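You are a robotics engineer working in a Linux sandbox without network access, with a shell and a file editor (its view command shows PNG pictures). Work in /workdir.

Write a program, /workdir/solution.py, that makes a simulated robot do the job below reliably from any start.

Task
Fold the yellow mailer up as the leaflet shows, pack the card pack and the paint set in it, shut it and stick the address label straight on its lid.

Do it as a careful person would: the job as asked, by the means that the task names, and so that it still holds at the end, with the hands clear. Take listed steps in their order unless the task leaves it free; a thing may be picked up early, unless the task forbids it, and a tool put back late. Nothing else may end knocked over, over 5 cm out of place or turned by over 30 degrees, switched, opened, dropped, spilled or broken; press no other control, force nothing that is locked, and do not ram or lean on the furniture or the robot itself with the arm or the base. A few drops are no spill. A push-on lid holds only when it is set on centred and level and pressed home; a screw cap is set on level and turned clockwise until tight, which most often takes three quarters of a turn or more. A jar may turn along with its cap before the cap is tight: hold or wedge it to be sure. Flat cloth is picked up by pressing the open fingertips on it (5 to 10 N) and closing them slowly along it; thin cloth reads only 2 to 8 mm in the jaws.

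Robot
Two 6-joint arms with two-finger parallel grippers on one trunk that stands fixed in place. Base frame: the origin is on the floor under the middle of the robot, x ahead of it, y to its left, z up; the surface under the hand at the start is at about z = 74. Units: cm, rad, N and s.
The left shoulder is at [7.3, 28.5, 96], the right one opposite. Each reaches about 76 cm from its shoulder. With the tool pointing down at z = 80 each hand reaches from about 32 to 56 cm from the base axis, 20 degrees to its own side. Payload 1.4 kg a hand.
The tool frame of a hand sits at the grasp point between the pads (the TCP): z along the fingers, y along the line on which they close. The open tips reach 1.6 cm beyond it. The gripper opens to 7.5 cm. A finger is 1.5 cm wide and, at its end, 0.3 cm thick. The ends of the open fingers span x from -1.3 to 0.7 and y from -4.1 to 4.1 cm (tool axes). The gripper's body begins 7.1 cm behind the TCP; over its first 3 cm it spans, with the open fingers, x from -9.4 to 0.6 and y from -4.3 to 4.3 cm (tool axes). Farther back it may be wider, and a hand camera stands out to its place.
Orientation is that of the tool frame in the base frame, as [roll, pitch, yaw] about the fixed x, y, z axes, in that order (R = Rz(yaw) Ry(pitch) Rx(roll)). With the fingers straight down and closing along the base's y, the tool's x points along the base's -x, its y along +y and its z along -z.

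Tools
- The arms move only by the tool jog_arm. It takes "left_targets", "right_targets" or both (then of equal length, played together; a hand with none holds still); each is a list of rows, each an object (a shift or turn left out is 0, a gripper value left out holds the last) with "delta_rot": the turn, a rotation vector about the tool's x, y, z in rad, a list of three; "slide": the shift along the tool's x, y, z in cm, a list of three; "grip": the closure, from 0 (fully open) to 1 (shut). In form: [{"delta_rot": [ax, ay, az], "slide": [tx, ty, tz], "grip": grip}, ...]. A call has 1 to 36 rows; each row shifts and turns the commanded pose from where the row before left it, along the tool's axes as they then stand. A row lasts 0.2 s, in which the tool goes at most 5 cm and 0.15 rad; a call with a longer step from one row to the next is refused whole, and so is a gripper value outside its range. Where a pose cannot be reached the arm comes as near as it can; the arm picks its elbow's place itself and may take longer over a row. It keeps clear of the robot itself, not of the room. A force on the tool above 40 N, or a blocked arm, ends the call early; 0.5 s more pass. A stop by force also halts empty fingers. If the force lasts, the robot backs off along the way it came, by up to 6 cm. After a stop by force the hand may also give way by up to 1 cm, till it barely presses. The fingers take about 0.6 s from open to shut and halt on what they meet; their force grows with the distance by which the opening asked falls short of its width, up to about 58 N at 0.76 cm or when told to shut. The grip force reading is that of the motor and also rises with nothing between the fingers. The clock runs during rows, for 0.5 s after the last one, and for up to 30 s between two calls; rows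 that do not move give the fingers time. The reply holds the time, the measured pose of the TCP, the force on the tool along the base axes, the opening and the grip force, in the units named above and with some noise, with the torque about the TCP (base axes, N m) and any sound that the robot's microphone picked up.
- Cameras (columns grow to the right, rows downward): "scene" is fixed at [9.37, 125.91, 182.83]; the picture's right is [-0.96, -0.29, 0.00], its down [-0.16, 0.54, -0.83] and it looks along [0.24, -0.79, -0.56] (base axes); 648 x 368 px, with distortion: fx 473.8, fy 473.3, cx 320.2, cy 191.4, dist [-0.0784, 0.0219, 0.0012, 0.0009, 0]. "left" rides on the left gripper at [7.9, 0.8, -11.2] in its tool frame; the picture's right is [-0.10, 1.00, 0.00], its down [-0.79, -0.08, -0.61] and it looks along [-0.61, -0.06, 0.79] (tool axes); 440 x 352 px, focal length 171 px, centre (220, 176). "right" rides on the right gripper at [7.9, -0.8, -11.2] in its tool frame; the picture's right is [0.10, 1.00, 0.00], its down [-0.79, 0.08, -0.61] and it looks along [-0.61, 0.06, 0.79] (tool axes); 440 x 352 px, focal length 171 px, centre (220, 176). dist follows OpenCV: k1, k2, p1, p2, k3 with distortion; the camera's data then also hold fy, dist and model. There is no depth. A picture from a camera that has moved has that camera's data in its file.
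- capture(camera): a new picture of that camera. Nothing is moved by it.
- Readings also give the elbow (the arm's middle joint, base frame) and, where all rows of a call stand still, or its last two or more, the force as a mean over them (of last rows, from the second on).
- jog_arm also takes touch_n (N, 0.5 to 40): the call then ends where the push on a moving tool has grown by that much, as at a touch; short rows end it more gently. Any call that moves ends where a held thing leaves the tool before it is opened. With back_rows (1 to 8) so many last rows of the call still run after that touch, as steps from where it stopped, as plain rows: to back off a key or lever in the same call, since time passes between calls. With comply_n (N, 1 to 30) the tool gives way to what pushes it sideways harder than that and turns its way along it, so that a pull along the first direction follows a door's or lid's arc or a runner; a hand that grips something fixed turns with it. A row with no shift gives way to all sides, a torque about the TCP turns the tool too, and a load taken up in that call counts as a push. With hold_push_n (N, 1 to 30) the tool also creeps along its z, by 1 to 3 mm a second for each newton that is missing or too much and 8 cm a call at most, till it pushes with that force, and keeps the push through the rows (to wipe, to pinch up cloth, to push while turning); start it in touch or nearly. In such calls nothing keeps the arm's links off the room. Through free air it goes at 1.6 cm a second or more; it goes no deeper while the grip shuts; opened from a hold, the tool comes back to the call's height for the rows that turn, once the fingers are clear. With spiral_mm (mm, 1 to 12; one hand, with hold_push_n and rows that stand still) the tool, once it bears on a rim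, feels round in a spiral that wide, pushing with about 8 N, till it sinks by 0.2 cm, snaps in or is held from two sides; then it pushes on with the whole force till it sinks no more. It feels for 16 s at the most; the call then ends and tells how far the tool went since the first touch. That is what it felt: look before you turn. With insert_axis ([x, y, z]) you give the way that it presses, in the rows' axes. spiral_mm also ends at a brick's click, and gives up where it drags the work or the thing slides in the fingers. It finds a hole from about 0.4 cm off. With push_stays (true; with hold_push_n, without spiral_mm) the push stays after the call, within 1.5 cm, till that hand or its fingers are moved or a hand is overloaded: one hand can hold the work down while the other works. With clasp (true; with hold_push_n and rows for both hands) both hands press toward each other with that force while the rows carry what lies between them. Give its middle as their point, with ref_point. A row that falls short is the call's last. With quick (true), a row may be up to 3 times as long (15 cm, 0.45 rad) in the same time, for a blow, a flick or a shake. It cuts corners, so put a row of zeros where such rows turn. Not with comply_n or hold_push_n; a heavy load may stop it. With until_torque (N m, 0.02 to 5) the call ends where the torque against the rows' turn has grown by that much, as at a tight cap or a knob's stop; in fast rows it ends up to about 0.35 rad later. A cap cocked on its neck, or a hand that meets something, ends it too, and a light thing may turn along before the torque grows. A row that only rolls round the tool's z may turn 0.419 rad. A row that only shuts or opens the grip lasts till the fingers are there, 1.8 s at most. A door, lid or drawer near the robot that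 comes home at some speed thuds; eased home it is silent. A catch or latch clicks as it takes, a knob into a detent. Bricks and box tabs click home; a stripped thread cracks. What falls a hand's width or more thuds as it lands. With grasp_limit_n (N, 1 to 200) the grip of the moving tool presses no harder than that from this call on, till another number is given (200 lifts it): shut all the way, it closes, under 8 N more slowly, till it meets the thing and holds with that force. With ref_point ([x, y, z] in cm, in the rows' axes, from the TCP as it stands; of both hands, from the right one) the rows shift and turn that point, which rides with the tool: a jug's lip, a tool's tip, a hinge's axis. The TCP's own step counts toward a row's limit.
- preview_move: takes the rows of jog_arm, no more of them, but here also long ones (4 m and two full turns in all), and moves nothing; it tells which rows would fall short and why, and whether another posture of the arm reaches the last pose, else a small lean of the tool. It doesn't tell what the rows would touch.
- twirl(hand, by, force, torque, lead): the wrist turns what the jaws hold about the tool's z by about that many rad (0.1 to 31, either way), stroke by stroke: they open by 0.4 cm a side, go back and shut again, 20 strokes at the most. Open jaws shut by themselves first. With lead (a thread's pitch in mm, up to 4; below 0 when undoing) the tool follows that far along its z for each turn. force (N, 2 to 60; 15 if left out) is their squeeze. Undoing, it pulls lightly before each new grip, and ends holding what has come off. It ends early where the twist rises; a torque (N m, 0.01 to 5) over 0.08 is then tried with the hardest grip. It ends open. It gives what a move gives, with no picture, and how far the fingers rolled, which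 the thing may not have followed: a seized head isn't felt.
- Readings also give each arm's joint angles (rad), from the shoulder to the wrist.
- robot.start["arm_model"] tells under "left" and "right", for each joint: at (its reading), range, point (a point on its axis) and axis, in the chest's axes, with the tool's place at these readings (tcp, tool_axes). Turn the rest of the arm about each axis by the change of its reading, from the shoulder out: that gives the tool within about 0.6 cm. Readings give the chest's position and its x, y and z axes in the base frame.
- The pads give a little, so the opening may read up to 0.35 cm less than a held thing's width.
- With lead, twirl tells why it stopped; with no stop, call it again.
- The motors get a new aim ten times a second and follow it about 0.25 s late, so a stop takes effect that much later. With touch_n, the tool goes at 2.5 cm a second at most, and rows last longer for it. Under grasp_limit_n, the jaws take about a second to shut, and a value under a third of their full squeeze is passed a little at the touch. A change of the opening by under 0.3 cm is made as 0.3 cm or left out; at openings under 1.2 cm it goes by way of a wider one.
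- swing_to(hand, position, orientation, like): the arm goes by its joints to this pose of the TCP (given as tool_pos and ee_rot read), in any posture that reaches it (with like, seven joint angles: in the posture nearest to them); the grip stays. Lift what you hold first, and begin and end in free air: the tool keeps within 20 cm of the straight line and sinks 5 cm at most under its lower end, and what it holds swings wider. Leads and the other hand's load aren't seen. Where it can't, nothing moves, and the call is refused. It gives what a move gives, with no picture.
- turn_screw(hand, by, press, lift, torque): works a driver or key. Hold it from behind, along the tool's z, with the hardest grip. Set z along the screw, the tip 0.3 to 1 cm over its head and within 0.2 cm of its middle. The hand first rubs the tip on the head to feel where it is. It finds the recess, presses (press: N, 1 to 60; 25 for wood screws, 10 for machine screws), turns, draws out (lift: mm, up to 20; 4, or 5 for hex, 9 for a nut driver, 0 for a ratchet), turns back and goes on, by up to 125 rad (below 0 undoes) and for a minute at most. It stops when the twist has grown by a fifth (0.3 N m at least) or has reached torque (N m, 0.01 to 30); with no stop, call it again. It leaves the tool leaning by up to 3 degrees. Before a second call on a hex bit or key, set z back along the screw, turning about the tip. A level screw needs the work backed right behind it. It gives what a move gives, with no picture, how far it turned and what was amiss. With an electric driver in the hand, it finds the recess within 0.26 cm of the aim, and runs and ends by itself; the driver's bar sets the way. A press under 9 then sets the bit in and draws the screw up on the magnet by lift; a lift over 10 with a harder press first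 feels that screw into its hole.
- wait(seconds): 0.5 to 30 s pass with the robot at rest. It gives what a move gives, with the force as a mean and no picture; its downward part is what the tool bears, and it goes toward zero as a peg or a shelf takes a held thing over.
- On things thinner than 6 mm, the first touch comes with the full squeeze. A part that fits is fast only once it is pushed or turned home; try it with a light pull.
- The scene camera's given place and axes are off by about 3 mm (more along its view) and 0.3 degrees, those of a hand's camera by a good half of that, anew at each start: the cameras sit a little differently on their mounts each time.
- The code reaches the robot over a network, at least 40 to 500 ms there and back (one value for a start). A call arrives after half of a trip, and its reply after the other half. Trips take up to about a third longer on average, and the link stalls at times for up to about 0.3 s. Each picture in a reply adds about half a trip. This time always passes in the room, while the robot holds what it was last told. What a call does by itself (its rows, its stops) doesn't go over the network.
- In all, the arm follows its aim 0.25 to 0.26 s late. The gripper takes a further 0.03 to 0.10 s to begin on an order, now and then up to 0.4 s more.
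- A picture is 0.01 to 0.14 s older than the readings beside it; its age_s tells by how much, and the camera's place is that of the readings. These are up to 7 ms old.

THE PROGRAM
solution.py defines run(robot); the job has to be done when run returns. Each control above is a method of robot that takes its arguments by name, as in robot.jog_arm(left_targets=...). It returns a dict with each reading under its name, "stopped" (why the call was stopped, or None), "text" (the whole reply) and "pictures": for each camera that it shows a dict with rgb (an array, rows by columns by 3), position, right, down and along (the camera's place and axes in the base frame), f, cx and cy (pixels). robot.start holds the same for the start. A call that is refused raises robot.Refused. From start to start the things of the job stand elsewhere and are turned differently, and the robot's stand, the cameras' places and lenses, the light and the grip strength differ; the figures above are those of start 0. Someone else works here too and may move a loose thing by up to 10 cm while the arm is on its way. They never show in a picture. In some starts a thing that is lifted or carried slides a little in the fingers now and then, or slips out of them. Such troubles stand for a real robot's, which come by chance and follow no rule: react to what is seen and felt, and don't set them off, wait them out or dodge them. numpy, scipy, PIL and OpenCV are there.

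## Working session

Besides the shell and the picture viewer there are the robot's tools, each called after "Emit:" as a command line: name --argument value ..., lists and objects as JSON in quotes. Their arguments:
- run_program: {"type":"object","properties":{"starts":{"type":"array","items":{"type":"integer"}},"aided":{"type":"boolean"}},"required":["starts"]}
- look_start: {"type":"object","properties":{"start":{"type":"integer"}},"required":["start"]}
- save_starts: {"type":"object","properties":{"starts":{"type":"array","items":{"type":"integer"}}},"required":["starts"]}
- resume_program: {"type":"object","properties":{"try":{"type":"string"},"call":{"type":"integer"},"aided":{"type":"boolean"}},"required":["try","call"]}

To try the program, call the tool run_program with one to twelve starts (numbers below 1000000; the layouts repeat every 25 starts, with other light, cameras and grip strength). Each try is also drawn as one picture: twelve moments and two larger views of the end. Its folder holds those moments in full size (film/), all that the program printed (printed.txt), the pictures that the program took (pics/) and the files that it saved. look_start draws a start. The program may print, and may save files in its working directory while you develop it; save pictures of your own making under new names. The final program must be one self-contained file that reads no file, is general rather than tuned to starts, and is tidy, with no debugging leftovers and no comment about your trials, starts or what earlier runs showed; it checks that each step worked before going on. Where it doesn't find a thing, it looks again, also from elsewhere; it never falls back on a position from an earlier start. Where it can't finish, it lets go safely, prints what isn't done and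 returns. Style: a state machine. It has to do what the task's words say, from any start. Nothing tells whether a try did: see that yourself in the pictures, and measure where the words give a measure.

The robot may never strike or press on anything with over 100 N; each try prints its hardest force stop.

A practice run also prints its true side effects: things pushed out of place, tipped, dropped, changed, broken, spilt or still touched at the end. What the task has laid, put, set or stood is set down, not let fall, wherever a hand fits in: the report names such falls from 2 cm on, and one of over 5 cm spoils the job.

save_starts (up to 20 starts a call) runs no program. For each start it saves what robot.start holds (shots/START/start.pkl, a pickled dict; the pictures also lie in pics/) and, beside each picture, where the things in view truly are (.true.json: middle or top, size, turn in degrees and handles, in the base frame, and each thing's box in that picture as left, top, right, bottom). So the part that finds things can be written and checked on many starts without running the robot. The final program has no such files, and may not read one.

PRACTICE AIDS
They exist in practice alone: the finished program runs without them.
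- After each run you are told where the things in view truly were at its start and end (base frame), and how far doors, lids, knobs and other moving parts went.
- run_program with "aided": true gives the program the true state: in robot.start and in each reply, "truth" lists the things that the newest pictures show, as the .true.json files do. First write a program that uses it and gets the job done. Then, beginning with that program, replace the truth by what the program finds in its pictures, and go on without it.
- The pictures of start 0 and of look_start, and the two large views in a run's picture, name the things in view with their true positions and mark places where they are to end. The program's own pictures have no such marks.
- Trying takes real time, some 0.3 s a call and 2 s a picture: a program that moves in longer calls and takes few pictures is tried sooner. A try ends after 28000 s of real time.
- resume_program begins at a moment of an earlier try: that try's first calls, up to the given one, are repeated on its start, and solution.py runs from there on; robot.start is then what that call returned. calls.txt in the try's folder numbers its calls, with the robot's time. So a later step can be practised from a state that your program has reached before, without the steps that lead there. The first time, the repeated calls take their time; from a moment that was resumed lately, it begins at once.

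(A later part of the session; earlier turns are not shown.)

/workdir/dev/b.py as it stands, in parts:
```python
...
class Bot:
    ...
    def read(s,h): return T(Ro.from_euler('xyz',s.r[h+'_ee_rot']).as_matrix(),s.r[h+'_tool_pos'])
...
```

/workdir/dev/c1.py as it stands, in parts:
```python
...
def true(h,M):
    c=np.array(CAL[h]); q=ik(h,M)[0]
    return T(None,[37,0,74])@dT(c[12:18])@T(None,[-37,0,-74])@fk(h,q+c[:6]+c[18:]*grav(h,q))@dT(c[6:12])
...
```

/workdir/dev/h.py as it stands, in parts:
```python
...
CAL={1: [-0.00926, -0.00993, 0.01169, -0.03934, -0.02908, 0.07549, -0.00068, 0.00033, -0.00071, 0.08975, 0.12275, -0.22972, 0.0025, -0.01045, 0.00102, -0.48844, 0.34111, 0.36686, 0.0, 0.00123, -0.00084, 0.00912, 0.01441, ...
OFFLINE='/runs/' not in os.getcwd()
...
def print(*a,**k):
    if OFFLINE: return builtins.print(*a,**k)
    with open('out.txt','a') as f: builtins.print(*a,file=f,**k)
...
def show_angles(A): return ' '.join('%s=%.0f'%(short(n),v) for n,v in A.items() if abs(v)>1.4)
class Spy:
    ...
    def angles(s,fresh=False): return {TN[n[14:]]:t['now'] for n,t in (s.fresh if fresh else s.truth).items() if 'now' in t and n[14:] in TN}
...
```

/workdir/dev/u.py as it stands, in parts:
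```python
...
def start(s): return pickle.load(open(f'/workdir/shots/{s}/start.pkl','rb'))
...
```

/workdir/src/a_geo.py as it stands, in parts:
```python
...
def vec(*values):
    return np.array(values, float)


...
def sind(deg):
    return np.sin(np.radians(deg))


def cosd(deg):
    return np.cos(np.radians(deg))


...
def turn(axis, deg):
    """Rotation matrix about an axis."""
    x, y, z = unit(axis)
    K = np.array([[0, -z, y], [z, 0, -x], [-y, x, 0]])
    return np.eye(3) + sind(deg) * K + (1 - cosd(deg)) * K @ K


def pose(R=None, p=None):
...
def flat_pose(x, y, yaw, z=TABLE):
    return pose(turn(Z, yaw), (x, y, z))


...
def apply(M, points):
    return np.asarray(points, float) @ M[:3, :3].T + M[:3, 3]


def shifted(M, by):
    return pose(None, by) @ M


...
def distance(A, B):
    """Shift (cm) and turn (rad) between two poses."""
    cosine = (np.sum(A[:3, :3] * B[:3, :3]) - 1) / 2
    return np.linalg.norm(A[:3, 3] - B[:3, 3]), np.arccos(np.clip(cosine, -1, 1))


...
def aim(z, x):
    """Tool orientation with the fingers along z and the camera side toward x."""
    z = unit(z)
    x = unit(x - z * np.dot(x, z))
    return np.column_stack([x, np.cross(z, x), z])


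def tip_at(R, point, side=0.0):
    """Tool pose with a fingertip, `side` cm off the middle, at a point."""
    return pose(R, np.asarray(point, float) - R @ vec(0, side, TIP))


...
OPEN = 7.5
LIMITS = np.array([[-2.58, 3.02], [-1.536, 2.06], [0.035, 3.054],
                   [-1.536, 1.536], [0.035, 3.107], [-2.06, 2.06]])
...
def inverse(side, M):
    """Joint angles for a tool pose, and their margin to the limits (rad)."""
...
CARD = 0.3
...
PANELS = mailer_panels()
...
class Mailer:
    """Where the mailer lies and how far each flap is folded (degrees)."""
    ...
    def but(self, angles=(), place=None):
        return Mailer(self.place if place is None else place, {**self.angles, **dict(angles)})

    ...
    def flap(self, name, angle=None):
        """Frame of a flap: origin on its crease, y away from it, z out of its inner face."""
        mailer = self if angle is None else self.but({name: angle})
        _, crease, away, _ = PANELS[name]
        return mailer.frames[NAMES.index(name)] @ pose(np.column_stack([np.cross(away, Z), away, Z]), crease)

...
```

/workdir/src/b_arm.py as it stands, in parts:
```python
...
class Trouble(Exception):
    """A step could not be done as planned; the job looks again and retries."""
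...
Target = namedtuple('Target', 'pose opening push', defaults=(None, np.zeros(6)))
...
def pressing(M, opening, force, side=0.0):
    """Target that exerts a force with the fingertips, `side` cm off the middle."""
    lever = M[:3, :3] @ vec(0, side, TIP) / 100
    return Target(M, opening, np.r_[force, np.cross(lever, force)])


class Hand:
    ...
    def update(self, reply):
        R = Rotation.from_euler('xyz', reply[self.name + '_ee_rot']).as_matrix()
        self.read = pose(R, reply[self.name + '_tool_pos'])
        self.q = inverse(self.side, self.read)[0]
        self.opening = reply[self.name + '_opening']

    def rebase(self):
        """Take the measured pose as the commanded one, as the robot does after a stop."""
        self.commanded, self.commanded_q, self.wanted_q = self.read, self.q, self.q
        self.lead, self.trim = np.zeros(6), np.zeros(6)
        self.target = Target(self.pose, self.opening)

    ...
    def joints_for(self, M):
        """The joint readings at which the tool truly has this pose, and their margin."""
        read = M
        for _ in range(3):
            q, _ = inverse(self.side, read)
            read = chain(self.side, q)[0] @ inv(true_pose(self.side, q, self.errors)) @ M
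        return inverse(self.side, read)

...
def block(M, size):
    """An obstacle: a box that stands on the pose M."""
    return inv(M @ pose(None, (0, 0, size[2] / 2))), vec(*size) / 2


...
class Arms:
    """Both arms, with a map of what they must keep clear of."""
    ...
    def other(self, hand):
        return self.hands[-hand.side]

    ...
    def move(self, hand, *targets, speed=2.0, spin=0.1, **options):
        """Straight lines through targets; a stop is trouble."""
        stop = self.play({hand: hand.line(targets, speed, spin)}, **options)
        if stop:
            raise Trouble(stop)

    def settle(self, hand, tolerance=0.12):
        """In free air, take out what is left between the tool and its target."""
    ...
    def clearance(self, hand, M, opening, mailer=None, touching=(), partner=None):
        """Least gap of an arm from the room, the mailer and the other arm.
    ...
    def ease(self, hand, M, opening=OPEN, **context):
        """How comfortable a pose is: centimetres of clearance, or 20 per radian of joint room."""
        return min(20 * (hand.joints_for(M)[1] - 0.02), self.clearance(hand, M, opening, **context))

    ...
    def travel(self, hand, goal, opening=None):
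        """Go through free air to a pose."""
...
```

```bash
cd /workdir; cat > dev/off.py <<'E'
import sys,os,pickle,json
os.environ['OPENBLAS_NUM_THREADS']='1'
def load(*files):
    g={'__name__':'solmod'}; exec(compile(''.join(open('/workdir/'+f).read() for f in files),'sol','exec'),g); return g
class Refused(Exception): pass
class Fake:
    Refused=Refused
    def __init__(s,g,st=1):
        s.g=g; s.start={k:v for k,v in pickle.load(open(f'/workdir/shots/{st}/start.pkl','rb')).items()}; s.r=dict(s.start); s.r['stopped']=None; s.r['text']=''; s.r.pop('truth',None)
    def jog_arm(s,**k):
        g=s.g; Ro=g['Rotation']; r=s.r=dict(s.r); n=0
        for h in('left','right'):
            M=g['pose'](Ro.from_euler('xyz',r[h+'_ee_rot']).as_matrix(),r[h+'_tool_pos'])
            for row in k.get(h+'_targets',[]):
                M=M@g['twist'](row['delta_rot']+row['slide']); r[h+'_opening']=7.5*(1-row['grip']); n=max(n,len(k[h+'_targets']))
            r[h+'_ee_rot']=Ro.from_matrix(M[:3,:3]).as_euler('xyz'); r[h+'_tool_pos']=M[:3,3]
        r['time']+=.2*n+.8; return r
    def wait(s,seconds): s.r['time']+=seconds; return s.r
def truth(s):
    T={}
    for c in ['scene','left','right']:
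        for t in json.load(open(f'/workdir/shots/{s}/pics/000_{c}.true.json'))['things']: T[t['name']]=t
    return T
E
cat > dev/t1.py <<'E'
from off import *
g=load('src/a_geo.py','src/b_arm.py','dev/h.py'); globals().update(g)
def pinch(F,along,out,slant,flip):
    z=-Y*cosd(slant)-X*sind(slant)
    return F@pose(aim(z,flip*np.cross(Z,z)),(along,out,0))
A=Arms(Spy(Fake(g))); R=A.hands[-1]
for place in [(38,0,-90),(40,-8,-90),(40,-4,-110),(36,-4,-125),(40,6,-105)]:
  m=Mailer(flat_pose(*place),{'front':75}); print(place)
  for phi in (20,30,40,50):
    for flip in (1,-1):
        out=[]
        for th,ps in((0,55),(20,55),(45,45),(70,30),(90,10),(110,0),(130,0),(140,0),(150,0)):
            k=m.but({'back':th,('back ear',1):ps}); M=pinch(k.flap(('back ear',1)),-.3,3.6,-phi,flip)
            out.append('%4.1f/%4.1f'%(20*R.joints_for(M)[1],A.clearance(R,M,.3,k,touching=[('back ear',1),'back','table',('outer',1)],partner=False)))
        print('  ',phi,'%2d'%flip,' '.join(out))
E
cd dev; python3 t1.py
```

```text
(38, 0, -90)
   20  1 -1.5/ 1.5 14.9/ 3.2 17.8/ 3.0 13.7/ 0.7  8.0/-2.0  7.0/-2.3  7.8/-2.6  3.7/-2.7 -2.3/-2.8
   20 -1 -21.5/ 3.3 -20.6/ 3.3 -19.9/ 3.2 -13.6/-1.2 -0.5/-2.5  6.2/-3.3  6.3/-4.0  6.3/-4.2  5.0/-4.3
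   30  1 -9.3/ 2.5  6.3/ 2.5 18.3/ 1.8 15.5/ 0.7 11.4/-0.1 11.1/-0.0 10.4/-0.7  3.3/-1.1 -3.3/-1.6
   30 -1 -19.0/ 3.3 -20.2/ 3.3 -17.2/ 3.3 -10.4/ 0.5  1.8/-0.8  8.9/-1.5  9.0/-2.5  8.6/-2.9  3.2/-3.3
   40  1 -16.5/ 1.0 -2.9/ 1.0 15.9/ 0.4 17.5/-0.5 14.8/-0.8 15.2/-0.9  9.6/-0.9  3.6/-0.9 -3.7/-0.9
   40 -1 -16.6/ 3.3 -18.0/ 3.3 -15.1/ 2.8 -8.3/ 1.7  2.6/ 0.5  8.2/ 0.4  8.4/-0.9  7.4/-1.6  1.4/-2.3
   50  1 -22.8/-0.7 -9.3/-0.7  9.3/-1.4 19.6/-1.4 18.3/-1.4 15.6/-1.9  9.4/-1.9  4.8/-1.9 -3.0/-1.9
   50 -1 -14.5/ 1.6 -16.1/ 1.7 -13.4/ 1.2 -7.1/ 0.5  2.7/ 0.1  7.4/ 0.2  7.6/ 0.2  6.5/-0.3 -0.2/-1.3
(40, -8, -90)
   20  1 -4.7/ 0.8 11.7/ 3.2 16.1/ 3.0 10.9/ 0.7  6.2/-2.0  1.9/-2.3  1.2/-2.6  1.4/-2.7  2.2/-2.8
   20 -1 -17.5/ 3.3 -17.6/ 3.3 -13.8/ 3.2 -6.0/-1.2  6.1/-2.5  5.8/-3.3  4.5/-4.0  3.7/-4.2  3.0/-4.3
   30  1 -12.1/ 1.9  3.5/ 1.9 17.5/ 1.8 13.5/ 0.7  9.8/-0.1  6.6/-0.0  6.6/-0.7  6.9/-1.1  4.8/-1.6
   30 -1 -15.5/ 3.1 -15.7/ 3.3 -11.4/ 3.3 -3.4/ 0.5  9.6/-0.8  8.9/-1.5  7.5/-2.5  6.9/-2.9  6.2/-3.3
   40  1 -18.7/ 1.0 -4.6/ 1.0 12.5/ 0.4 16.2/-0.5 13.5/-0.8  9.3/-0.9  9.4/-0.9  9.2/-0.9  1.0/-0.9
   40 -1 -13.8/ 2.3 -14.1/ 3.3 -9.9/ 2.8 -2.1/ 1.7  9.3/ 0.5 12.3/ 0.4 11.0/-0.9 10.4/-1.6  8.6/-2.3
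   50  1 -24.3/-0.7 -11.0/-0.7  6.4/-1.4 18.3/-1.4 15.8/-1.4 11.3/-1.9 10.1/-1.9  7.8/-1.9 -1.0/-1.9
   50 -1 -14.1/ 1.6 -12.9/ 1.7 -8.8/ 1.2 -1.6/ 0.5  8.3/ 0.1 13.1/ 0.2 13.0/ 0.2 12.5/-0.3  5.2/-1.3
(40, -4, -110)
   20  1 11.9/ 3.2 19.8/ 3.2 15.1/ 3.0  9.3/ 0.7  9.3/-2.0  7.7/-2.3 -3.7/-2.6 -9.0/-2.7 -13.5/-3.5
   20 -1 -16.3/ 3.3 -14.6/ 3.3 -17.1/ 3.2 -19.6/-1.2 -8.8/-2.5  0.1/-3.3  0.2/-4.0 -3.5/-4.2 -6.8/-4.3
   30  1  4.3/ 2.5 16.0/ 2.5 19.2/ 1.8 12.0/ 0.7 10.6/-0.1  8.3/-0.0 -0.5/-0.7 -7.2/-2.8 -12.8/-4.5
   30 -1 -19.8/ 3.3 -17.5/ 3.3 -19.6/ 3.3 -16.9/ 0.5 -5.6/-0.8  1.7/-1.5  1.5/-2.5 -3.4/-2.9 -7.7/-3.3
   40  1 -6.2/ 1.0  9.4/ 1.0 19.8/ 0.4 15.3/-0.5 12.5/-0.8  9.0/-0.9  3.3/-0.9 -4.2/-3.3 -10.8/-5.3
   40 -1 -20.2/ 3.3 -20.3/ 3.3 -21.2/ 2.8 -14.8/ 1.7 -3.9/ 0.5  2.1/ 0.4  2.6/-0.9 -3.4/-1.6 -8.8/-2.3
   50  1 -9.6/-0.7  1.9/-0.7 16.5/-1.4 19.0/-1.4 14.8/-1.4 10.2/-1.9  5.7/-1.9  0.1/-3.1 -7.2/-5.4
   50 -1 -17.3/ 1.6 -20.3/ 1.7 -19.0/ 1.2 -13.2/ 0.5 -3.3/ 0.1  1.7/ 0.2  2.7/ 0.2 -2.9/-1.4 -9.3/-3.1
(36, -4, -125)
   20  1 16.8/ 3.2 14.3/ 3.2  6.4/ 2.2  1.3/-0.7 -7.1/-3.6 -10.9/-4.6 -20.7/-7.7 -23.5/-9.7 -25.2/-11.8
   20 -1 -8.8/ 3.3 -6.5/ 3.3 -8.6/-1.3 -16.7/-8.0 -15.5/-7.6 -12.1/-6.1 -17.3/-7.8 -19.5/-8.4 -21.3/-8.9
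   30  1 15.4/ 2.5 18.1/ 2.5  9.7/ 1.8  3.7/ 0.7  2.0/-0.1 -1.5/-1.5 -14.3/-5.1 -18.5/-7.5 -21.1/-10.2
   30 -1 -13.1/ 3.3 -9.6/ 3.3 -10.9/ 0.5 -18.0/-4.3 -13.3/-6.5 -8.1/-6.1 -16.7/-8.7 -19.9/-9.7 -22.4/-10.5
   40  1 10.7/ 1.0 18.1/ 1.0 13.4/ 0.4  6.8/-0.5  4.0/-0.8  1.9/-0.9 -4.5/-3.5 -10.0/-5.3 -14.1/-8.3
   40 -1 -17.5/ 3.3 -13.1/ 3.3 -13.5/ 2.8 -19.6/-1.4 -12.0/-3.7 -5.3/-4.8 -14.9/-7.9 -19.2/-9.9 -22.2/-11.4
   50  1  4.1/-0.7 13.9/-0.7 17.4/-1.4 10.3/-1.4  6.8/-1.4  4.1/-1.9  2.4/-3.0  0.4/-4.7 -4.7/-6.4
   50 -1 -21.4/ 1.6 -16.7/ 1.7 -16.2/ 1.2 -21.2/ 0.4 -11.5/-0.1 -6.0/-1.9 -10.0/-5.3 -15.4/-7.5 -19.2/-10.1
(40, 6, -105)
   20  1  8.5/ 3.2 20.6/ 3.2 18.7/ 3.0 12.5/ 0.7  8.2/-2.0  6.3/-2.3 -1.8/-2.6 -5.7/-2.7 -9.3/-2.8
   20 -1 -12.1/ 3.3 -10.8/ 3.3 -13.5/ 3.2 -20.2/-1.2 -13.6/-2.5 -5.2/-3.3 -1.2/-4.0 -3.4/-4.2 -5.8/-4.3
   30  1 -0.5/ 2.0 14.3/ 2.5 21.3/ 1.8 15.5/ 0.7 13.7/-0.1 11.6/-0.0  2.3/-0.7 -2.6/-1.1 -7.2/-2.6
   30 -1 -15.8/ 3.3 -13.5/ 3.3 -15.6/ 3.3 -21.1/ 0.5 -10.7/-0.8 -3.3/-1.5 -0.2/-2.5 -2.4/-2.9 -5.8/-3.3
   40  1 -8.2/ 1.0  5.8/ 1.0 20.6/ 0.4 19.0/-0.5 15.9/-0.8 12.8/-0.9  6.8/-0.9  1.2/-1.5 -4.1/-3.3
   40 -1 -19.7/ 3.3 -16.4/ 3.3 -17.9/ 2.8 -19.2/ 1.7 -8.9/ 0.5 -2.5/ 0.4 -0.0/-0.9 -1.0/-1.6 -5.5/-2.3
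   50  1 -15.7/-0.7 -2.5/-0.7 15.8/-1.4 22.3/-1.4 18.7/-1.4 14.6/-1.9 10.6/-1.9  5.8/-1.9 -0.0/-3.5
   50 -1 -19.9/ 1.6 -19.5/ 1.7 -20.2/ 1.2 -17.6/ 0.5 -7.9/ 0.1 -2.4/ 0.2 -0.5/ 0.2  1.0/-0.3 -4.3/-1.3
```

```bash
cd /workdir; cat > src/d_fold.py <<'E'


# ---------------------------------------------------------------- working flaps

# A way to do something: the hand, its (pose, opening, mailer) at key moments, and its settings.
Way = namedtuple('Way', 'hand keys settings cost')
WIDTH = {name: ((outline - crease[:2]) @ away[:2]).max() for name, (_, crease, away, outline) in PANELS.items()}
FLIP = dict(inset=0.7, tilt=3.0, press=10, squeeze=6)


def on_flap(frame, along, out, slant, facing):
    """Tool pose with a flap between the fingers; they point at its crease, slanted along it."""
    z = -Y * cosd(slant) - X * sind(slant)
    return frame @ pose(aim(z, facing * np.cross(Z, z)), (along, out, 0))


def back_off(M, by):
    return M @ pose(None, (0, 0, -by))


def span(begin, end, step):
    return np.linspace(begin, end, int(abs(end - begin) / step) + 2)


class Folder(Arms):
    """The ways of getting hold of a flap and bending it."""

    def choose(self, ways, touching, what, **context):
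        """The way with the most room; room beyond 2 cm counts for little."""
        best, best_score = None, -np.inf
        for way in sorted(ways, key=lambda way: way.cost):
            room = 6.0
            for M, opening, mailer in way.keys:
                room = min(room, self.ease(way.hand, M, opening, mailer=mailer, touching=touching, **context))
                score = min(room, 1.6 + 0.2 * room) - way.cost
                if room < 0 or score <= best_score:
                    break
            else:
                best, best_score = way, score
        if best is None:
            raise Trouble('no room to ' + what)
        return best

    def park(self, hand):
        goal = pose(aim(vec(0.15, -0.25 * hand.side, -1), vec(-1, 0.8 * hand.side, 0)), (31, 30 * hand.side, 95))
        if distance(hand.target.pose, goal)[0] > 1:
            self.travel(hand, goal)

    def flip_pose(self, name, settings, lean, opening):
        """Open jaws astride a flat flap, turned about the tip that stands just inside its crease."""
        along, slant, facing = settings
        frame = self.mailer.flap(name, 0)
        R = frame[:3, :3] @ turn(X, lean) @ turn(Y, slant) @ aim(-Z, facing * X)
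        pivot = apply(frame, (along, -FLIP['inset'], CARD / 2 + 0.5 * abs(sind(slant))))
        return tip_at(R, pivot, facing * opening / 2)

    def flip(self, name, hands, places, leans=(52, 45, 38)):
        """Raise a flap from the table: catch its free edge with one finger and tip the hand over."""
        rest = self.mailer.angles[name]
        reach = WIDTH[name] * cosd(rest) + FLIP['inset']
        ways = []
        for hand, along, slant, facing, lean in product(hands, places, (0, 15, -15, 30, -30), (1, -1), leans):
            settings = along, slant, facing
            start = self.flip_pose(name, settings, 0, OPEN)
            keys = [(self.flip_pose(name, settings, lean, OPEN), OPEN, self.mailer.but({name: lean})),
                    (start, OPEN, self.mailer), (shifted(start, 4 * Z), OPEN, self.mailer)]
            ways.append(Way(hand, keys, (settings, lean), abs(slant) / 40 + (max(leans) - lean) / 30))
        parent = PANELS[name][0]
        touching = ['table', name, parent, PANELS[parent][0]]
        hand, keys, (settings, lean), _ = self.choose(ways, touching, 'raise the flap', partner=False)
        self.park(self.other(hand))
        self.travel(hand, keys[-1][0], OPEN)
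        self.look(hand)

        def at(angle, opening, press=FLIP['press']):
            return pressing(self.flip_pose(name, settings, angle, opening), opening, -press * Z, settings[2] * opening / 2)

        tilt = -FLIP['tilt']
        self.move(hand, shifted(at(tilt, OPEN).pose, Z))
        self.settle(hand)
        self.move(hand, at(tilt, OPEN, 0), at(tilt, OPEN), speed=0.7)
        self.move(hand, *[at(tilt, reach)._replace(opening=opening) for opening in (reach, reach - 1.2, reach - 1.2)],
                  grasp_limit_n=FLIP['squeeze'])
        held = hand.opening
        self.move(hand, *[at(angle, held)._replace(opening=held - 1.5) for angle in span(tilt, lean, 4)[1:]])
        self.move(hand, at(lean, OPEN, 2), Target(back_off(at(lean - 10, OPEN).pose, 5)), speed=1.5)
        self.mailer = self.mailer.but({name: max(rest, 0.4 * lean)})
        return hand
E
cat > dev/hj.py <<'E'

class Job(Folder):
    def look(self,hand=None,*a,**k):
        sp=self.robot
        if OFFLINE: return
        cam=hand.name if hand else 'scene'
        r=sp.capture(camera=cam)
        self.mailer=sp.mailer()
        save_shot(self,cam,r)
def save_shot(job,cam,r):
    sp=job.robot
    pickle.dump(dict(cam=cam,pic=r['pictures'][cam],truth=dict(sp.truth),fresh=list(sp.fresh),hands={s:(h.q,h.opening,h.load,h.read) for s,h in job.hands.items()}),open('shot_%03d.pkl'%sp.n,'wb'))
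def fresh_job(robot):
    job=Job(Spy(robot)); sp=job.robot
    for s,h in job.hands.items(): h.errors=np.array(CAL[s]); h.rebase()
    if OFFLINE: sp.truth.update(TRUTH)
    job.mailer=sp.mailer(); T=sp.truth
    L=flat_pose(*T['address label']['centre'][:2],T['address label']['yaw'])
    job.obstacles['feeder']=block(L@pose(None,(0,2.6,0)),(12,14.4,7.5))
    a,b=T['card pack'],T['paint set']
    job.obstacles['goods']=block(flat_pose(*((vec(*a['centre'])+b['centre'])/2)[:2],a['yaw']-3.5),(13,21,2.9))
    return job
def run(robot):
    try: main(robot)
    except Trouble as e: print('TROUBLE',e)
E
cat > dev/x1.py <<'E'
def main(robot):
    job=fresh_job(robot); L,R=job.hands[1],job.hands[-1]
    FLIP.update([{},dict(tilt=2.3),dict(tilt=4),dict(squeeze=4),dict(press=6),dict(press=14,squeeze=8)][VAR]); print(FLIP)
    for name,hands,places in ((('back ear',1),[R],[.6]),(('back ear',-1),[L],[-.6]),(('inner',1),[R],[0]),(('inner',-1),[L],[0]),('front',[R],[-4.5])):
        print(name)
        h=job.flip(name,hands,places); job.look(h); print(' =>',show_angles(job.mailer.angles))
E
cat > dev/offrun.py <<'E'
from off import *
import time
g=load(*sys.argv[1:]); st=int(os.environ.get('ST',1)); g['TRUTH']=truth(st); g['VAR']=int(os.environ.get('VAR',0)); t=time.time(); g['run'](Fake(g,st)); print('cpu',time.time()-t)
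E
python3 - <<'E'
s=open('/workdir/src/b_arm.py').read()
s=s.replace('''        return min(20 * (hand.joints_for(M)[1] - 0.02), self.clearance(hand, M, opening, **context))''','''        q, margin = inverse(hand.side, M)
        q = q - hand.errors[:6]
        room = 20 * (min(margin, (q - LIMITS[:, 0]).min(), (LIMITS[:, 1] - q).min()) - 0.06)
        return room if room < 0 else min(room, self.clearance(hand, M, opening, **context))''')
open('/workdir/src/b_arm.py','w').write(s)
E
cd dev; python3 offrun.py src/a_geo.py src/b_arm.py src/d_fold.py dev/h.py dev/hj.py dev/x1.py | cut -c1-150 | grep -v '^#' 
```

```text
{'inset': 0.7, 'tilt': 3.0, 'press': 10, 'squeeze': 6}
('back ear', 1)
 => Rbe=15
('back ear', -1)
 => Rbe=15 Lbe=15
('inner', 1)
 => Rbe=15 Ri=18 Lbe=15
('inner', -1)
 => Rbe=15 Ri=18 Lbe=15 Li=21
front
 => fr=15 Rbe=15 Ri=18 Lbe=15 Li=21
cpu 0.6795408725738525
```

```bash
cd /workdir; cat > dev/mk <<'E'
#!/bin/bash
cd /workdir; cat src/a_geo.py src/b_arm.py src/d_fold.py dev/h.py dev/hj.py "$@" > solution.py; python3 -c "import ast;ast.parse(open('solution.py').read())"
E
chmod +x dev/mk; dev/mk dev/x1.py
```

```text
(no output)
```

Emit:
run_program --starts '[1,26,51,76]' --aided true

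```text
start 1: the program ran to its end; ended at 98 s after 50 calls; force stops 0; side effects: none; picture: runs/022_start1/film.png
truly, at the start (base frame, cm): yellow mailer middle [36.7, 1.4, 74.1], turned -88.0 degrees; card pack middle [44.5, -31.8, 76.0], turned -172.0 degrees; yellow mailer inside top [37.1, 1.4, 74.3], turned -88.0 degrees; paint set middle [45.1, -41.8, 76.0], turned -179.0 degrees; address label middle [42.7, 30.3, 81.5], turned -73.0 degrees; yellow mailer left front ear middle [27.6, 12.8, 74.1], turned to -0.0 degrees (shut 90.0, open 0.0); yellow mailer left outer wall middle [36.4, 13.8, 74.1], turned to -0.0 degrees (shut 90.0, open 0.0); yellow mailer left wall top middle [36.3, 17.2, 74.1], turned to 0.0 degrees (shut 90.0, open 0.0); yellow mailer front wall middle [27.8, 1.2, 74.1], turned to 0.0 degrees (shut 90.0, open 0.0); yellow mailer left inner wall middle [36.2, 20.5, 74.1], turned to 0.0 degrees (shut 90.0, open 0.0); yellow mailer left back ear middle [45.2, 13.3, 74.1], turned to 0.0 degrees (shut 90.0, open 0.0); yellow mailer back wall middle [45.7, 1.7, 74.1], turned to -0.0 degrees (shut 90.0, open 0.0); yellow mailer right inner wall middle [37.2, -17.7, 74.1], turned to 0.0 degrees (shut 90.0, open 0.0); yellow mailer right wall top middle [37.1, -14.3, 74.1], turned to 0.0 degrees (shut 90.0, open 0.0); yellow mailer right front ear middle [28.2, -10.4, 74.1], turned to -0.0 degrees (shut 90.0, open 0.0); yellow mailer right outer wall middle [37.1, -11.0, 74.1], turned to -0.0 degrees (shut 90.0, open 0.0)
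truly, at the end (base frame, cm): yellow mailer middle [36.4, 1.2, 74.2], turned -88.0 degrees; yellow mailer inside top [36.8, 1.2, 74.3], turned -88.0 degrees; paint set middle [45.1, -41.8, 76.0], turned -179.0 degrees; address label middle [42.7, 30.3, 81.5], turned -73.0 degrees; yellow mailer right front ear middle [27.9, -10.7, 74.2], turned to 0.1 degrees (shut 90.0, open 0.0); yellow mailer front wall middle [27.5, 0.9, 74.2], turned to 1.5 degrees (shut 90.0, open 0.0); yellow mailer right outer wall middle [36.7, -11.2, 74.2], turned to 0.1 degrees (shut 90.0, open 0.0); yellow mailer right inner wall middle [36.9, -17.8, 74.9], turned to 14.8 degrees (shut 90.0, open 0.0); yellow mailer right back ear middle [45.5, -10.2, 74.2], turned to 0.1 degrees (shut 90.0, open 0.0); yellow mailer back wall middle [45.4, 1.4, 74.2], turned to -0.0 degrees (shut 90.0, open 0.0); yellow mailer left front ear middle [27.3, 12.5, 74.2], turned to 0.1 degrees (shut 90.0, open 0.0); yellow mailer left outer wall middle [36.1, 13.6, 74.2], turned to -0.0 degrees (shut 90.0, open 0.0); yellow mailer left inner wall middle [35.9, 20.1, 75.2], turned to 13.7 degrees (shut 90.0, open 0.0); label feeder middle [46.3, 31.5, 77.7], turned -73.0 degrees; yellow mailer left wall top middle [36.0, 16.9, 74.2], turned to 4.7 degrees (shut 90.0, open 0.0); yellow mailer left back ear middle [44.9, 13.0, 74.3], turned to 3.0 degrees (shut 90.0, open 0.0)
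truly, parts that move: yellow mailer left front ear turns from 90 (shut) to 0 (open) degrees: -0 at the start, -0 to 0.1 on the way, 0.1 at the end; yellow mailer left outer wall turns from 90 (shut) to 0 (open) degrees: -0 at the start, -0.1 to 0.1 on the way, -0 at the end; yellow mailer left wall top turns from 90 (shut) to 0 (open) degrees: 0 at the start, 0 to 17.9 on the way, 4.7 at the end; yellow mailer front wall turns from 90 (shut) to 0 (open) degrees: 0 at the start, 0 to 1.5 on the way, 1.5 at the end; yellow mailer left inner wall turns from 90 (shut) to 0 (open) degrees: 0 at the start, -0.1 to 39 on the way, 13.7 at the end; yellow mailer left back ear turns from 90 (shut) to 0 (open) degrees: 0 at the start, 0 to 3 on the way, 3 at the end; yellow mailer back wall turns from 90 (shut) to 0 (open) degrees: -0 at the start, -0 to -0 on the way, -0 at the end; yellow mailer right inner wall turns from 90 (shut) to 0 (open) degrees: 0 at the start, -0.1 to 40.7 on the way, 14.8 at the end

start 26: the program ran to its end; ended at 95 s after 54 calls; force stops 0; side effects: none; picture: runs/022_start26/film.png
truly, at the start (base frame, cm): yellow mailer middle [36.7, 1.4, 74.1], turned -88.0 degrees; card pack middle [44.5, -31.8, 76.0], turned -172.0 degrees; yellow mailer inside top [37.1, 1.4, 74.3], turned -88.0 degrees; paint set middle [45.1, -41.8, 76.0], turned -179.0 degrees; address label middle [42.7, 30.3, 81.5], turned -73.0 degrees; yellow mailer right inner wall middle [37.2, -17.7, 74.1], turned to 0.0 degrees (shut 90.0, open 0.0); yellow mailer front wall middle [27.8, 1.2, 74.1], turned to 0.0 degrees (shut 90.0, open 0.0); yellow mailer left front ear middle [27.6, 12.8, 74.1], turned to -0.0 degrees (shut 90.0, open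 0.0); yellow mailer left outer wall middle [36.4, 13.8, 74.1], turned to -0.0 degrees (shut 90.0, open 0.0); yellow mailer right wall top middle [37.1, -14.3, 74.1], turned to 0.0 degrees (shut 90.0, open 0.0); yellow mailer left wall top middle [36.3, 17.2, 74.1], turned to 0.0 degrees (shut 90.0, open 0.0); yellow mailer right outer wall middle [37.1, -11.0, 74.1], turned to -0.0 degrees (shut 90.0, open 0.0); yellow mailer right front ear middle [28.2, -10.4, 74.1], turned to -0.0 degrees (shut 90.0, open 0.0); yellow mailer left inner wall middle [36.2, 20.5, 74.1], turned to 0.0 degrees (shut 90.0, open 0.0); yellow mailer back wall middle [45.7, 1.7, 74.1], turned to -0.0 degrees (shut 90.0, open 0.0); yellow mailer left back ear middle [45.2, 13.3, 74.1], turned to 0.0 degrees (shut 90.0, open 0.0)
truly, at the end (base frame, cm): yellow mailer middle [36.5, 1.4, 74.2], turned -88.0 degrees; yellow mailer inside top [36.9, 1.4, 74.3], turned -88.0 degrees; address label middle [42.7, 30.3, 81.5], turned -73.0 degrees; yellow mailer right front ear middle [28.2, -10.5, 74.2], turned to 0.0 degrees (shut 90.0, open 0.0); yellow mailer front wall middle [27.6, 1.0, 74.2], turned to 0.1 degrees (shut 90.0, open 0.0); yellow mailer right outer wall middle [37.0, -11.0, 74.2], turned to 0.2 degrees (shut 90.0, open 0.0); yellow mailer right wall top middle [37.2, -14.4, 74.2], turned to -0.7 degrees (shut 90.0, open 0.0); yellow mailer right inner wall middle [37.3, -17.6, 74.7], turned to 10.8 degrees (shut 90.0, open 0.0); yellow mailer right back ear middle [45.8, -9.8, 74.2], turned to 0.1 degrees (shut 90.0, open 0.0); yellow mailer back wall middle [45.5, 1.8, 74.2], turned to -0.0 degrees (shut 90.0, open 0.0); yellow mailer left front ear middle [27.2, 12.7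, 74.2], turned to 0.1 degrees (shut 90.0, open 0.0); yellow mailer left outer wall middle [36.0, 13.8, 74.2], turned to 0.0 degrees (shut 90.0, open 0.0); yellow mailer left inner wall middle [35.8, 20.5, 74.4], turned to 4.8 degrees (shut 90.0, open 0.0); label feeder middle [46.3, 31.5, 77.7], turned -73.0 degrees; yellow mailer left wall top middle [35.9, 17.2, 74.2], turned to 0.5 degrees (shut 90.0, open 0.0); yellow mailer left back ear middle [44.9, 13.3, 74.6], turned to 9.1 degrees (shut 90.0, open 0.0)
truly, parts that move: yellow mailer right inner wall turns from 90 (shut) to 0 (open) degrees: 0 at the start, 0 to 33.9 on the way, 10.8 at the end; yellow mailer front wall turns from 90 (shut) to 0 (open) degrees: 0 at the start, 0 to 1 on the way, 0.1 at the end; yellow mailer left front ear turns from 90 (shut) to 0 (open) degrees: -0 at the start, -0 to 0.1 on the way, 0.1 at the end; yellow mailer left outer wall turns from 90 (shut) to 0 (open) degrees: -0 at the start, -0.1 to 0.1 on the way, 0 at the end; yellow mailer right wall top turns from 90 (shut) to 0 (open) degrees: 0 at the start, -0.7 to 7.1 on the way, -0.7 at the end; yellow mailer left wall top turns from 90 (shut) to 0 (open) degrees: 0 at the start, 0 to 0.6 on the way, 0.5 at the end; yellow mailer right outer wall turns from 90 (shut) to 0 (open) degrees: -0 at the start, -0.1 to 0.3 on the way, 0.2 at the end; yellow mailer right front ear turns from 90 (shut) to 0 (open) degrees: -0 at the start, -0 to -0 on the way, 0 at the end

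start 51: the program ran to its end; ended at 91 s after 49 calls; force stops 0; side effects: none; picture: runs/022_start51/film.png
truly, at the start (base frame, cm): yellow mailer middle [36.7, 1.4, 74.1], turned -88.0 degrees; card pack middle [44.5, -31.8, 76.0], turned -172.0 degrees; yellow mailer inside top [37.1, 1.4, 74.3], turned -88.0 degrees; paint set middle [45.1, -41.8, 76.0], turned -179.0 degrees; address label middle [42.7, 30.3, 81.5], turned -73.0 degrees; yellow mailer right inner wall middle [37.2, -17.7, 74.1], turned to 0.0 degrees (shut 90.0, open 0.0); yellow mailer right wall top middle [37.1, -14.3, 74.1], turned to 0.0 degrees (shut 90.0, open 0.0); yellow mailer right outer wall middle [37.1, -11.0, 74.1], turned to -0.0 degrees (shut 90.0, open 0.0); yellow mailer right front ear middle [28.2, -10.4, 74.1], turned to -0.0 degrees (shut 90.0, open 0.0); yellow mailer right back ear middle [45.8, -9.9, 74.1], turned to 0.0 degrees (shut 90.0, open 0.0); yellow mailer left front ear middle [27.6, 12.8, 74.1], turned to -0.0 degrees (shut 90.0, open 0.0); yellow mailer front wall middle [27.8, 1.2, 74.1], turned to 0.0 degrees (shut 90.0, open 0.0); yellow mailer left outer wall middle [36.4, 13.8, 74.1], turned to -0.0 degrees (shut 90.0, open 0.0); small goods board middle [44.8, -36.8, 74.5], turned -176.0 degrees; yellow mailer left wall top middle [36.3, 17.2, 74.1], turned to 0.0 degrees (shut 90.0, open 0.0); yellow mailer right lid wing middle [54.8, -8.5, 74.1], turned to 0.0 degrees (shut 90.0, open 0.0)
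truly, at the end (base frame, cm): yellow mailer middle [36.5, 1.6, 74.2], turned -88.0 degrees; card pack middle [44.5, -31.8, 76.0], turned -172.0 degrees; yellow mailer inside top [36.9, 1.6, 74.3], turned -88.0 degrees; paint set middle [45.1, -41.8, 76.0], turned -179.0 degrees; address label middle [42.7, 30.3, 81.5], turned -73.0 degrees; yellow mailer right front ear middle [28.1, -10.3, 74.2], turned to 0.1 degrees (shut 90.0, open 0.0); yellow mailer front wall middle [27.6, 1.3, 74.2], turned to 0.1 degrees (shut 90.0, open 0.0); yellow mailer right outer wall middle [37.0, -10.8, 74.2], turned to 0.2 degrees (shut 90.0, open 0.0); yellow mailer right back ear middle [45.7, -9.7, 74.8], turned to 13.8 degrees (shut 90.0, open 0.0); yellow mailer back wall middle [45.5, 1.9, 74.2], turned to -0.0 degrees (shut 90.0, open 0.0); yellow mailer left front ear middle [27.3, 12.9, 74.2], turned to 0.2 degrees (shut 90.0, open 0.0); yellow mailer left outer wall middle [36.1, 14.0, 74.2], turned to 0.0 degrees (shut 90.0, open 0.0); yellow mailer left inner wall middle [35.9, 20.7, 74.2], turned to 0.0 degrees (shut 90.0, open 0.0); label feeder middle [46.3, 31.5, 77.7], turned -73.0 degrees; yellow mailer left wall top middle [36.0, 17.3, 74.2], turned to 0.8 degrees (shut 90.0, open 0.0); yellow mailer left back ear middle [44.9, 13.5, 74.3], turned to 2.4 degrees (shut 90.0, open 0.0)
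truly, parts that move: yellow mailer right inner wall turns from 90 (shut) to 0 (open) degrees: 0 at the start, 0 to 41.2 on the way, 15.8 at the end; yellow mailer right wall top turns from 90 (shut) to 0 (open) degrees: 0 at the start, -0.2 to 7.1 on the way, -0.2 at the end; yellow mailer right outer wall turns from 90 (shut) to 0 (open) degrees: -0 at the start, -0.1 to 0.3 on the way, 0.2 at the end; yellow mailer right front ear turns from 90 (shut) to 0 (open) degrees: -0 at the start, -0 to 0.1 on the way, 0.1 at the end; yellow mailer right back ear turns from 90 (shut) to 0 (open) degrees: 0 at the start, 0 to 41.5 on the way, 13.8 at the end; yellow mailer left front ear turns from 90 (shut) to 0 (open) degrees: -0 at the start, -0 to 0.2 on the way, 0.2 at the end; yellow mailer front wall turns from 90 (shut) to 0 (open) degrees: 0 at the start, 0 to 0.1 on the way, 0.1 at the end; yellow mailer left outer wall turns from 90 (shut) to 0 (open) degrees: -0 at the start, -0.1 to 0.1 on the way, 0 at the end

start 76: the program ran to its end; ended at 97 s after 55 calls; force stops 0; side effects: none; picture: runs/022_start76/film.png
truly, at the start (base frame, cm): yellow mailer middle [36.7, 1.4, 74.1], turned -88.0 degrees; card pack middle [44.5, -31.8, 76.0], turned -172.0 degrees; yellow mailer inside top [37.1, 1.4, 74.3], turned -88.0 degrees; paint set middle [45.1, -41.8, 76.0], turned -179.0 degrees; address label middle [42.7, 30.3, 81.5], turned -73.0 degrees; yellow mailer right inner wall middle [37.2, -17.7, 74.1], turned to 0.0 degrees (shut 90.0, open 0.0); yellow mailer right wall top middle [37.1, -14.3, 74.1], turned to 0.0 degrees (shut 90.0, open 0.0); yellow mailer right outer wall middle [37.1, -11.0, 74.1], turned to -0.0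 degrees (shut 90.0, open 0.0); yellow mailer right front ear middle [28.2, -10.4, 74.1], turned to -0.0 degrees (shut 90.0, open 0.0); yellow mailer right back ear middle [45.8, -9.9, 74.1], turned to 0.0 degrees (shut 90.0, open 0.0); yellow mailer front wall middle [27.8, 1.2, 74.1], turned to 0.0 degrees (shut 90.0, open 0.0); yellow mailer left front ear middle [27.6, 12.8, 74.1], turned to -0.0 degrees (shut 90.0, open 0.0); small goods board middle [44.8, -36.8, 74.5], turned -176.0 degrees; yellow mailer left outer wall middle [36.4, 13.8, 74.1], turned to -0.0 degrees (shut 90.0, open 0.0); yellow mailer right lid wing middle [54.8, -8.5, 74.1], turned to 0.0 degrees (shut 90.0, open 0.0); yellow mailer back wall middle [45.7, 1.7, 74.1], turned to -0.0 degrees (shut 90.0, open 0.0)
truly, at the end (base frame, cm): yellow mailer middle [36.3, 0.8, 74.2], turned -87.0 degrees; card pack middle [44.5, -31.8, 76.0], turned -172.0 degrees; yellow mailer inside top [36.7, 0.9, 74.3], turned -87.0 degrees; paint set middle [45.1, -41.8, 76.0], turned -179.0 degrees; address label middle [42.7, 30.3, 81.5], turned -73.0 degrees; yellow mailer right front ear middle [28.1, -11.3, 74.2], turned to 0.2 degrees (shut 90.0, open 0.0); yellow mailer front wall middle [27.4, 0.3, 74.2], turned to 0.2 degrees (shut 90.0, open 0.0); yellow mailer right outer wall middle [37.0, -11.5, 74.2], turned to 0.1 degrees (shut 90.0, open 0.0); yellow mailer right wall top middle [37.2, -14.9, 74.2], turned to -0.3 degrees (shut 90.0, open 0.0); yellow mailer right inner wall middle [37.4, -18.2, 74.4], turned to 5.3 degrees (shut 90.0, open 0.0); yellow mailer right back ear middle [45.8, -10.2, 74.9], turned to 15.8 degrees (shut 90.0, open 0.0); yellow mailer back wall middle [45.2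, 1.3, 74.2], turned to -0.0 degrees (shut 90.0, open 0.0); yellow mailer left front ear middle [26.8, 11.9, 74.2], turned to 0.1 degrees (shut 90.0, open 0.0); yellow mailer left outer wall middle [35.6, 13.2, 74.2], turned to -0.0 degrees (shut 90.0, open 0.0); yellow mailer left inner wall middle [35.2, 19.7, 75.3], turned to 17.8 degrees (shut 90.0, open 0.0); label feeder middle [46.3, 31.5, 77.7], turned -73.0 degrees
truly, parts that move: yellow mailer right inner wall turns from 90 (shut) to 0 (open) degrees: 0 at the start, 0 to 5.3 on the way, 5.3 at the end; yellow mailer right wall top turns from 90 (shut) to 0 (open) degrees: 0 at the start, -0.3 to 0 on the way, -0.3 at the end; yellow mailer right outer wall turns from 90 (shut) to 0 (open) degrees: -0 at the start, -0 to 0.2 on the way, 0.1 at the end; yellow mailer right front ear turns from 90 (shut) to 0 (open) degrees: -0 at the start, -0 to 0.2 on the way, 0.2 at the end; yellow mailer right back ear turns from 90 (shut) to 0 (open) degrees: 0 at the start, 0 to 42 on the way, 15.8 at the end; yellow mailer front wall turns from 90 (shut) to 0 (open) degrees: 0 at the start, 0 to 1 on the way, 0.2 at the end; yellow mailer left front ear turns from 90 (shut) to 0 (open) degrees: -0 at the start, -0 to 0.1 on the way, 0.1 at the end; yellow mailer left outer wall turns from 90 (shut) to 0 (open) degrees: -0 at the start, -0.3 to -0 on the way, -0 at the end
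```

```bash
cd /workdir/runs; cat 022_start1/out.txt | cut -c1-170; for s in 26 51 76; do echo; grep -A7 "^front" 022_start$s/out.txt | tail -5| cut -c1-170; done
```

```text
{'inset': 0.7, 'tilt': 3.0, 'press': 10, 'squeeze': 6}
('back ear', 1)
#1 2s l [-28.2 -4.7 19.6] miss [ 0.12 -0.03 0.1 ] 0.2° F [1. 1. 1.] o7.50 
#2 5s r [11.9 8.3 4.7] miss [-0.13 -0.15 0.23] 0.4° F [ 2. -3. 0.] o7.50 
#4 6s r [11.7 8.4 1.4] miss [-0.33 -0.01 0.22] 0.3° F [-1. 0. 1.] o7.50 
#5 7s r [12. 8.4 1.2] miss [-0.01 0. -0.02] 0.2° F [-1. -0. 1.] o7.50 
#6 8s r [12.3 8.1 0. ] miss [ 0.28 -0.26 -0.21] 1.1° F [-2. -1. 10.] o7.48 
#7 14s r [11.7 8. 0.1] miss [ 0.34 -0.37 -0.22] 1.1° F [-0. -0. 10.] o5.67 |box 0.3 0.1 0.0 -1° t0 
#8 17s r [10.9 8. 1.6] miss [ 0.35 -0.36 -0.6 ] 1.7° F [ 3. -4. 9.] o4.19 
#9 19s r [9.7 7.2 6.2] miss [ 0.36 0.05 -0.3 ] 0.8° F [-0. 1. -0.] o7.50 
 => 
('back ear', -1)
#11 22s r [31.2 -6.4 19.4] miss [ 0.25 -0.05 -0.11] 0.1° F [-0. 3. 1.] o7.50 
#12 24s l [-11.9 8.4 4.6] miss [ 0.12 -0.02 0.21] 0.1° F [-2. -3. 1.] o7.50 
#14 25s l [-11.9 8.4 1.3] miss [0.1 0.02 0.07] 0.2° F [1. 0. 2.] o7.50 
#15 27s l [-12. 8.4 0.7] miss [ 0.01 -0.05 0.49] 0.7° F [ 3. -1. 15.] o7.48 
#16 33s l [-11.7 8.3 0.7] miss [-0.28 -0.13 0.42] 0.9° F [-1. -1. 14.] o6.29 |box -0.3 0.0 0.0 1° t0 
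#17 36s l [-10.9 8.4 2.4] miss [-0.1 0.03 0.01] 0.2° F [-4. -2. 10.] o4.76 Lbe=2 
#18 37s l [-9.3 7. 5.9] miss [ 0.03 -0.08 -0.51] 0.4° F [ 4. 3. -1.] o7.50 |box 0.5 -0.1 0.0 -0° t0 
 => Lbe=3
('inner', 1)
#20 40s l [-28.7 -4.6 19.5] miss [-0.03 0.26 0.02] 0.4° F [1. 3. 1.] o7.50 
#21 42s r [19. 0. 4.4] miss [-0.13 0.04 0.06] 0.3° F [ 0. -2. 0.] o7.50 
#23 43s r [19.1 -0. 1.1] miss [-0.09 -0.02 0. ] 0.1° F [-1. -1. 0.] o7.50 
#24 45s r [19.3 -0.1 -0.1] miss [ 0.1 -0.05 -0.22] 0.9° F [-3. 0. 11.] o7.48 
#25 51s r [18.9 -0.1 -0.1] miss [ 0.15 -0.12 -0.21] 0.7° F [ 1. -2. 9.] o6.43 |box 0.3 -0.0 0.0 -0° t0 
#26 54s r [18.1 -0.1 2.4] miss [ 0.38 -0.12 -0.16] 0.4° F [ 4. -2. 9.] o5.36 Ri=41 Rr=7 
#27 56s r [15.7 0. 6.5] miss [ 0.08 0.03 -0.03] 0.3° F [ 1. -1. 1.] o7.49 Rr=-0 Ri=15 
 => Ri=15 Lbe=3
('inner', -1)
#29 59s r [30.6 -6.3 19.5] miss [ 0.05 -0. 0.06] 0.2° F [0. 3. 1.] o7.49 
#30 61s l [-19.4 -0. 4.3] miss [-0.26 -0.05 -0.23] 0.3° F [0. 0. 0.] o7.50 
#32 62s l [-19.4 -0.1 1.2] miss [-0.21 -0.15 -0.14] 0.3° F [0. 0. 1.] o7.50 
#33 63s l [-19.3 -0.2 1.2] miss [-0.18 -0.18 -0.13] 0.4° F [-1. -0. -0.] o7.50 
#34 64s l [-19.2 -0.2 1.2] miss [-0.05 -0.18 -0.13] 0.3° F [-0. -1. 0.] o7.50 
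#35 65s l [-19.1 -0.1 1.4] miss [ 0.04 -0.06 0.01] 0.4° F [-0. 1. -2.] o7.50 
#36 66s l [-19. 0.2 0.8] miss [0.14 0.21 0.42] 1.5° F [ 1. -2. 13.] o7.48 
#37 72s l [-19. 0.3 0.8] miss [-0.27 0.27 0.39] 1.4° F [-3. -3. 18.] o6.41 
#38 76s l [-17.4 0.4 3.4] miss [-0.01 0.37 0.35] 1.0° F [-3. 1. 10.] o5.87 Li=39 Lr=18 
#39 78s l [-15.3 -2.3 6.5] miss [0. 0.17 0.2 ] 0.3° F [ 2. 2. -2.] o7.50 Lr=5 Li=14 
 => Ri=15 Lbe=3 Lr=5 Li=14
front
#41 81s l [-28.6 -4.8 19.5] miss [-0.01 -0.06 0.05] 0.3° F [0. 2. 1.] o7.50 
#42 84s r [ 4.4 -8.9 4.3] miss [-0.12 0.02 -0.14] 0.3° F [ 0. -0. 2.] o7.49 
#44 85s r [ 4.5 -8.8 1.2] miss [-0.05 0.17 -0.02] 0.3° F [ 0. -0. 2.] o7.49 
#45 86s r [ 4.5 -8.9 1.2] miss [ 0.01 0.04 -0.03] 0.1° F [-1. 1. -1.] o7.49 
#46 87s r [ 4.9 -9.4 -0. ] miss [ 0.37 -0.49 -0.24] 1.1° F [-1. 2. 11.] o7.48 
#47 93s r [ 4.9 -9.1 -0. ] miss [ 0.41 -0.54 -0.28] 1.3° F [ 1. -1. 9.] o6.17 
#48 96s r [ 4.9 -7.9 1.8] miss [ 0.43 -0.26 -0.5 ] 1.0° F [ 2. -3. 8.] o4.58 |box -0.0 -0.3 0.0 0° t0 
#49 98s r [ 5.8 -6.7 6.4] miss [-0.02 -0.43 -0.1 ] 0.6° F [-2. 3. -1.] o7.50 |box -0.0 -0.3 0.0 0° t0 
 => fr=2 Ri=15 Lbe=3 Lr=5 Li=14

#46 80s r [ 4.5 -8.9 1.4] miss [0.04 0.09 0.08] 0.3° F [-1. 2. 0.] o7.46 
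#47 81s r [ 4.6 -9.1 1.1] miss [ 0.09 -0.13 -0.2 ] 0.3° F [1. 1. 0.] o7.46 
#48 82s r [ 4.6 -9.2 1.1] miss [ 0.11 -0.21 -0.14] 0.5° F [ 1. -1. -1.] o7.46 
#49 83s r [ 4.5 -8.9 1.2] miss [-0. 0.02 -0.03] 0.2° F [ 1. 1. -1.] o7.46 
#50 84s r [ 4.6 -9.2 0. ] miss [ 0.11 -0.22 -0.28] 0.6° F [-0. 1. 10.] o7.46 

#44 82s r [ 4.6 -9. 1.2] miss [ 0.09 -0.06 0.01] 0.3° F [2. 1. 1.] o7.51 
#45 83s r [ 4.7 -9.3 0.1] miss [ 0.18 -0.36 -0.1 ] 0.9° F [-1. 3. 10.] o7.48 
#46 86s r [ 4.8 -9.2 -0. ] miss [ 0.31 -0.62 -0.2 ] 1.9° F [ 0. -1. 10.] o5.88 
#47 88s r [ 4.9 -8. 1.7] miss [ 0.36 -0.52 -0.55] 1.4° F [ 1. -4. 7.] o4.39 
#48 90s r [ 5.8 -6.5 6.3] miss [-0.02 -0.21 -0.19] 0.6° F [-1. -0. -0.] o7.48 

#47 86s r [ 4.4 -9.1 1.2] miss [-0.11 -0.12 -0.01] 0.5° F [ 0. -1. 1.] o7.48 
#48 86s r [ 4.6 -9. 1.1] miss [ 0.13 -0.03 -0.15] 0.2° F [-0. 1. 1.] o7.48 
#49 87s r [ 4.7 -9.1 1.2] miss [ 0.19 -0.1 -0.07] 0.5° F [ 0. 1. -1.] o7.48 
#50 88s r [ 4.4 -8.9 1.3] miss [-0.07 0.07 0.03] 0.2° F [-0. -0. -1.] o7.48 
#51 89s r [ 4.6 -9.4 -0. ] miss [ 0.14 -0.41 -0.25] 0.9° F [ 1. 1. 11.] o7.46 
```

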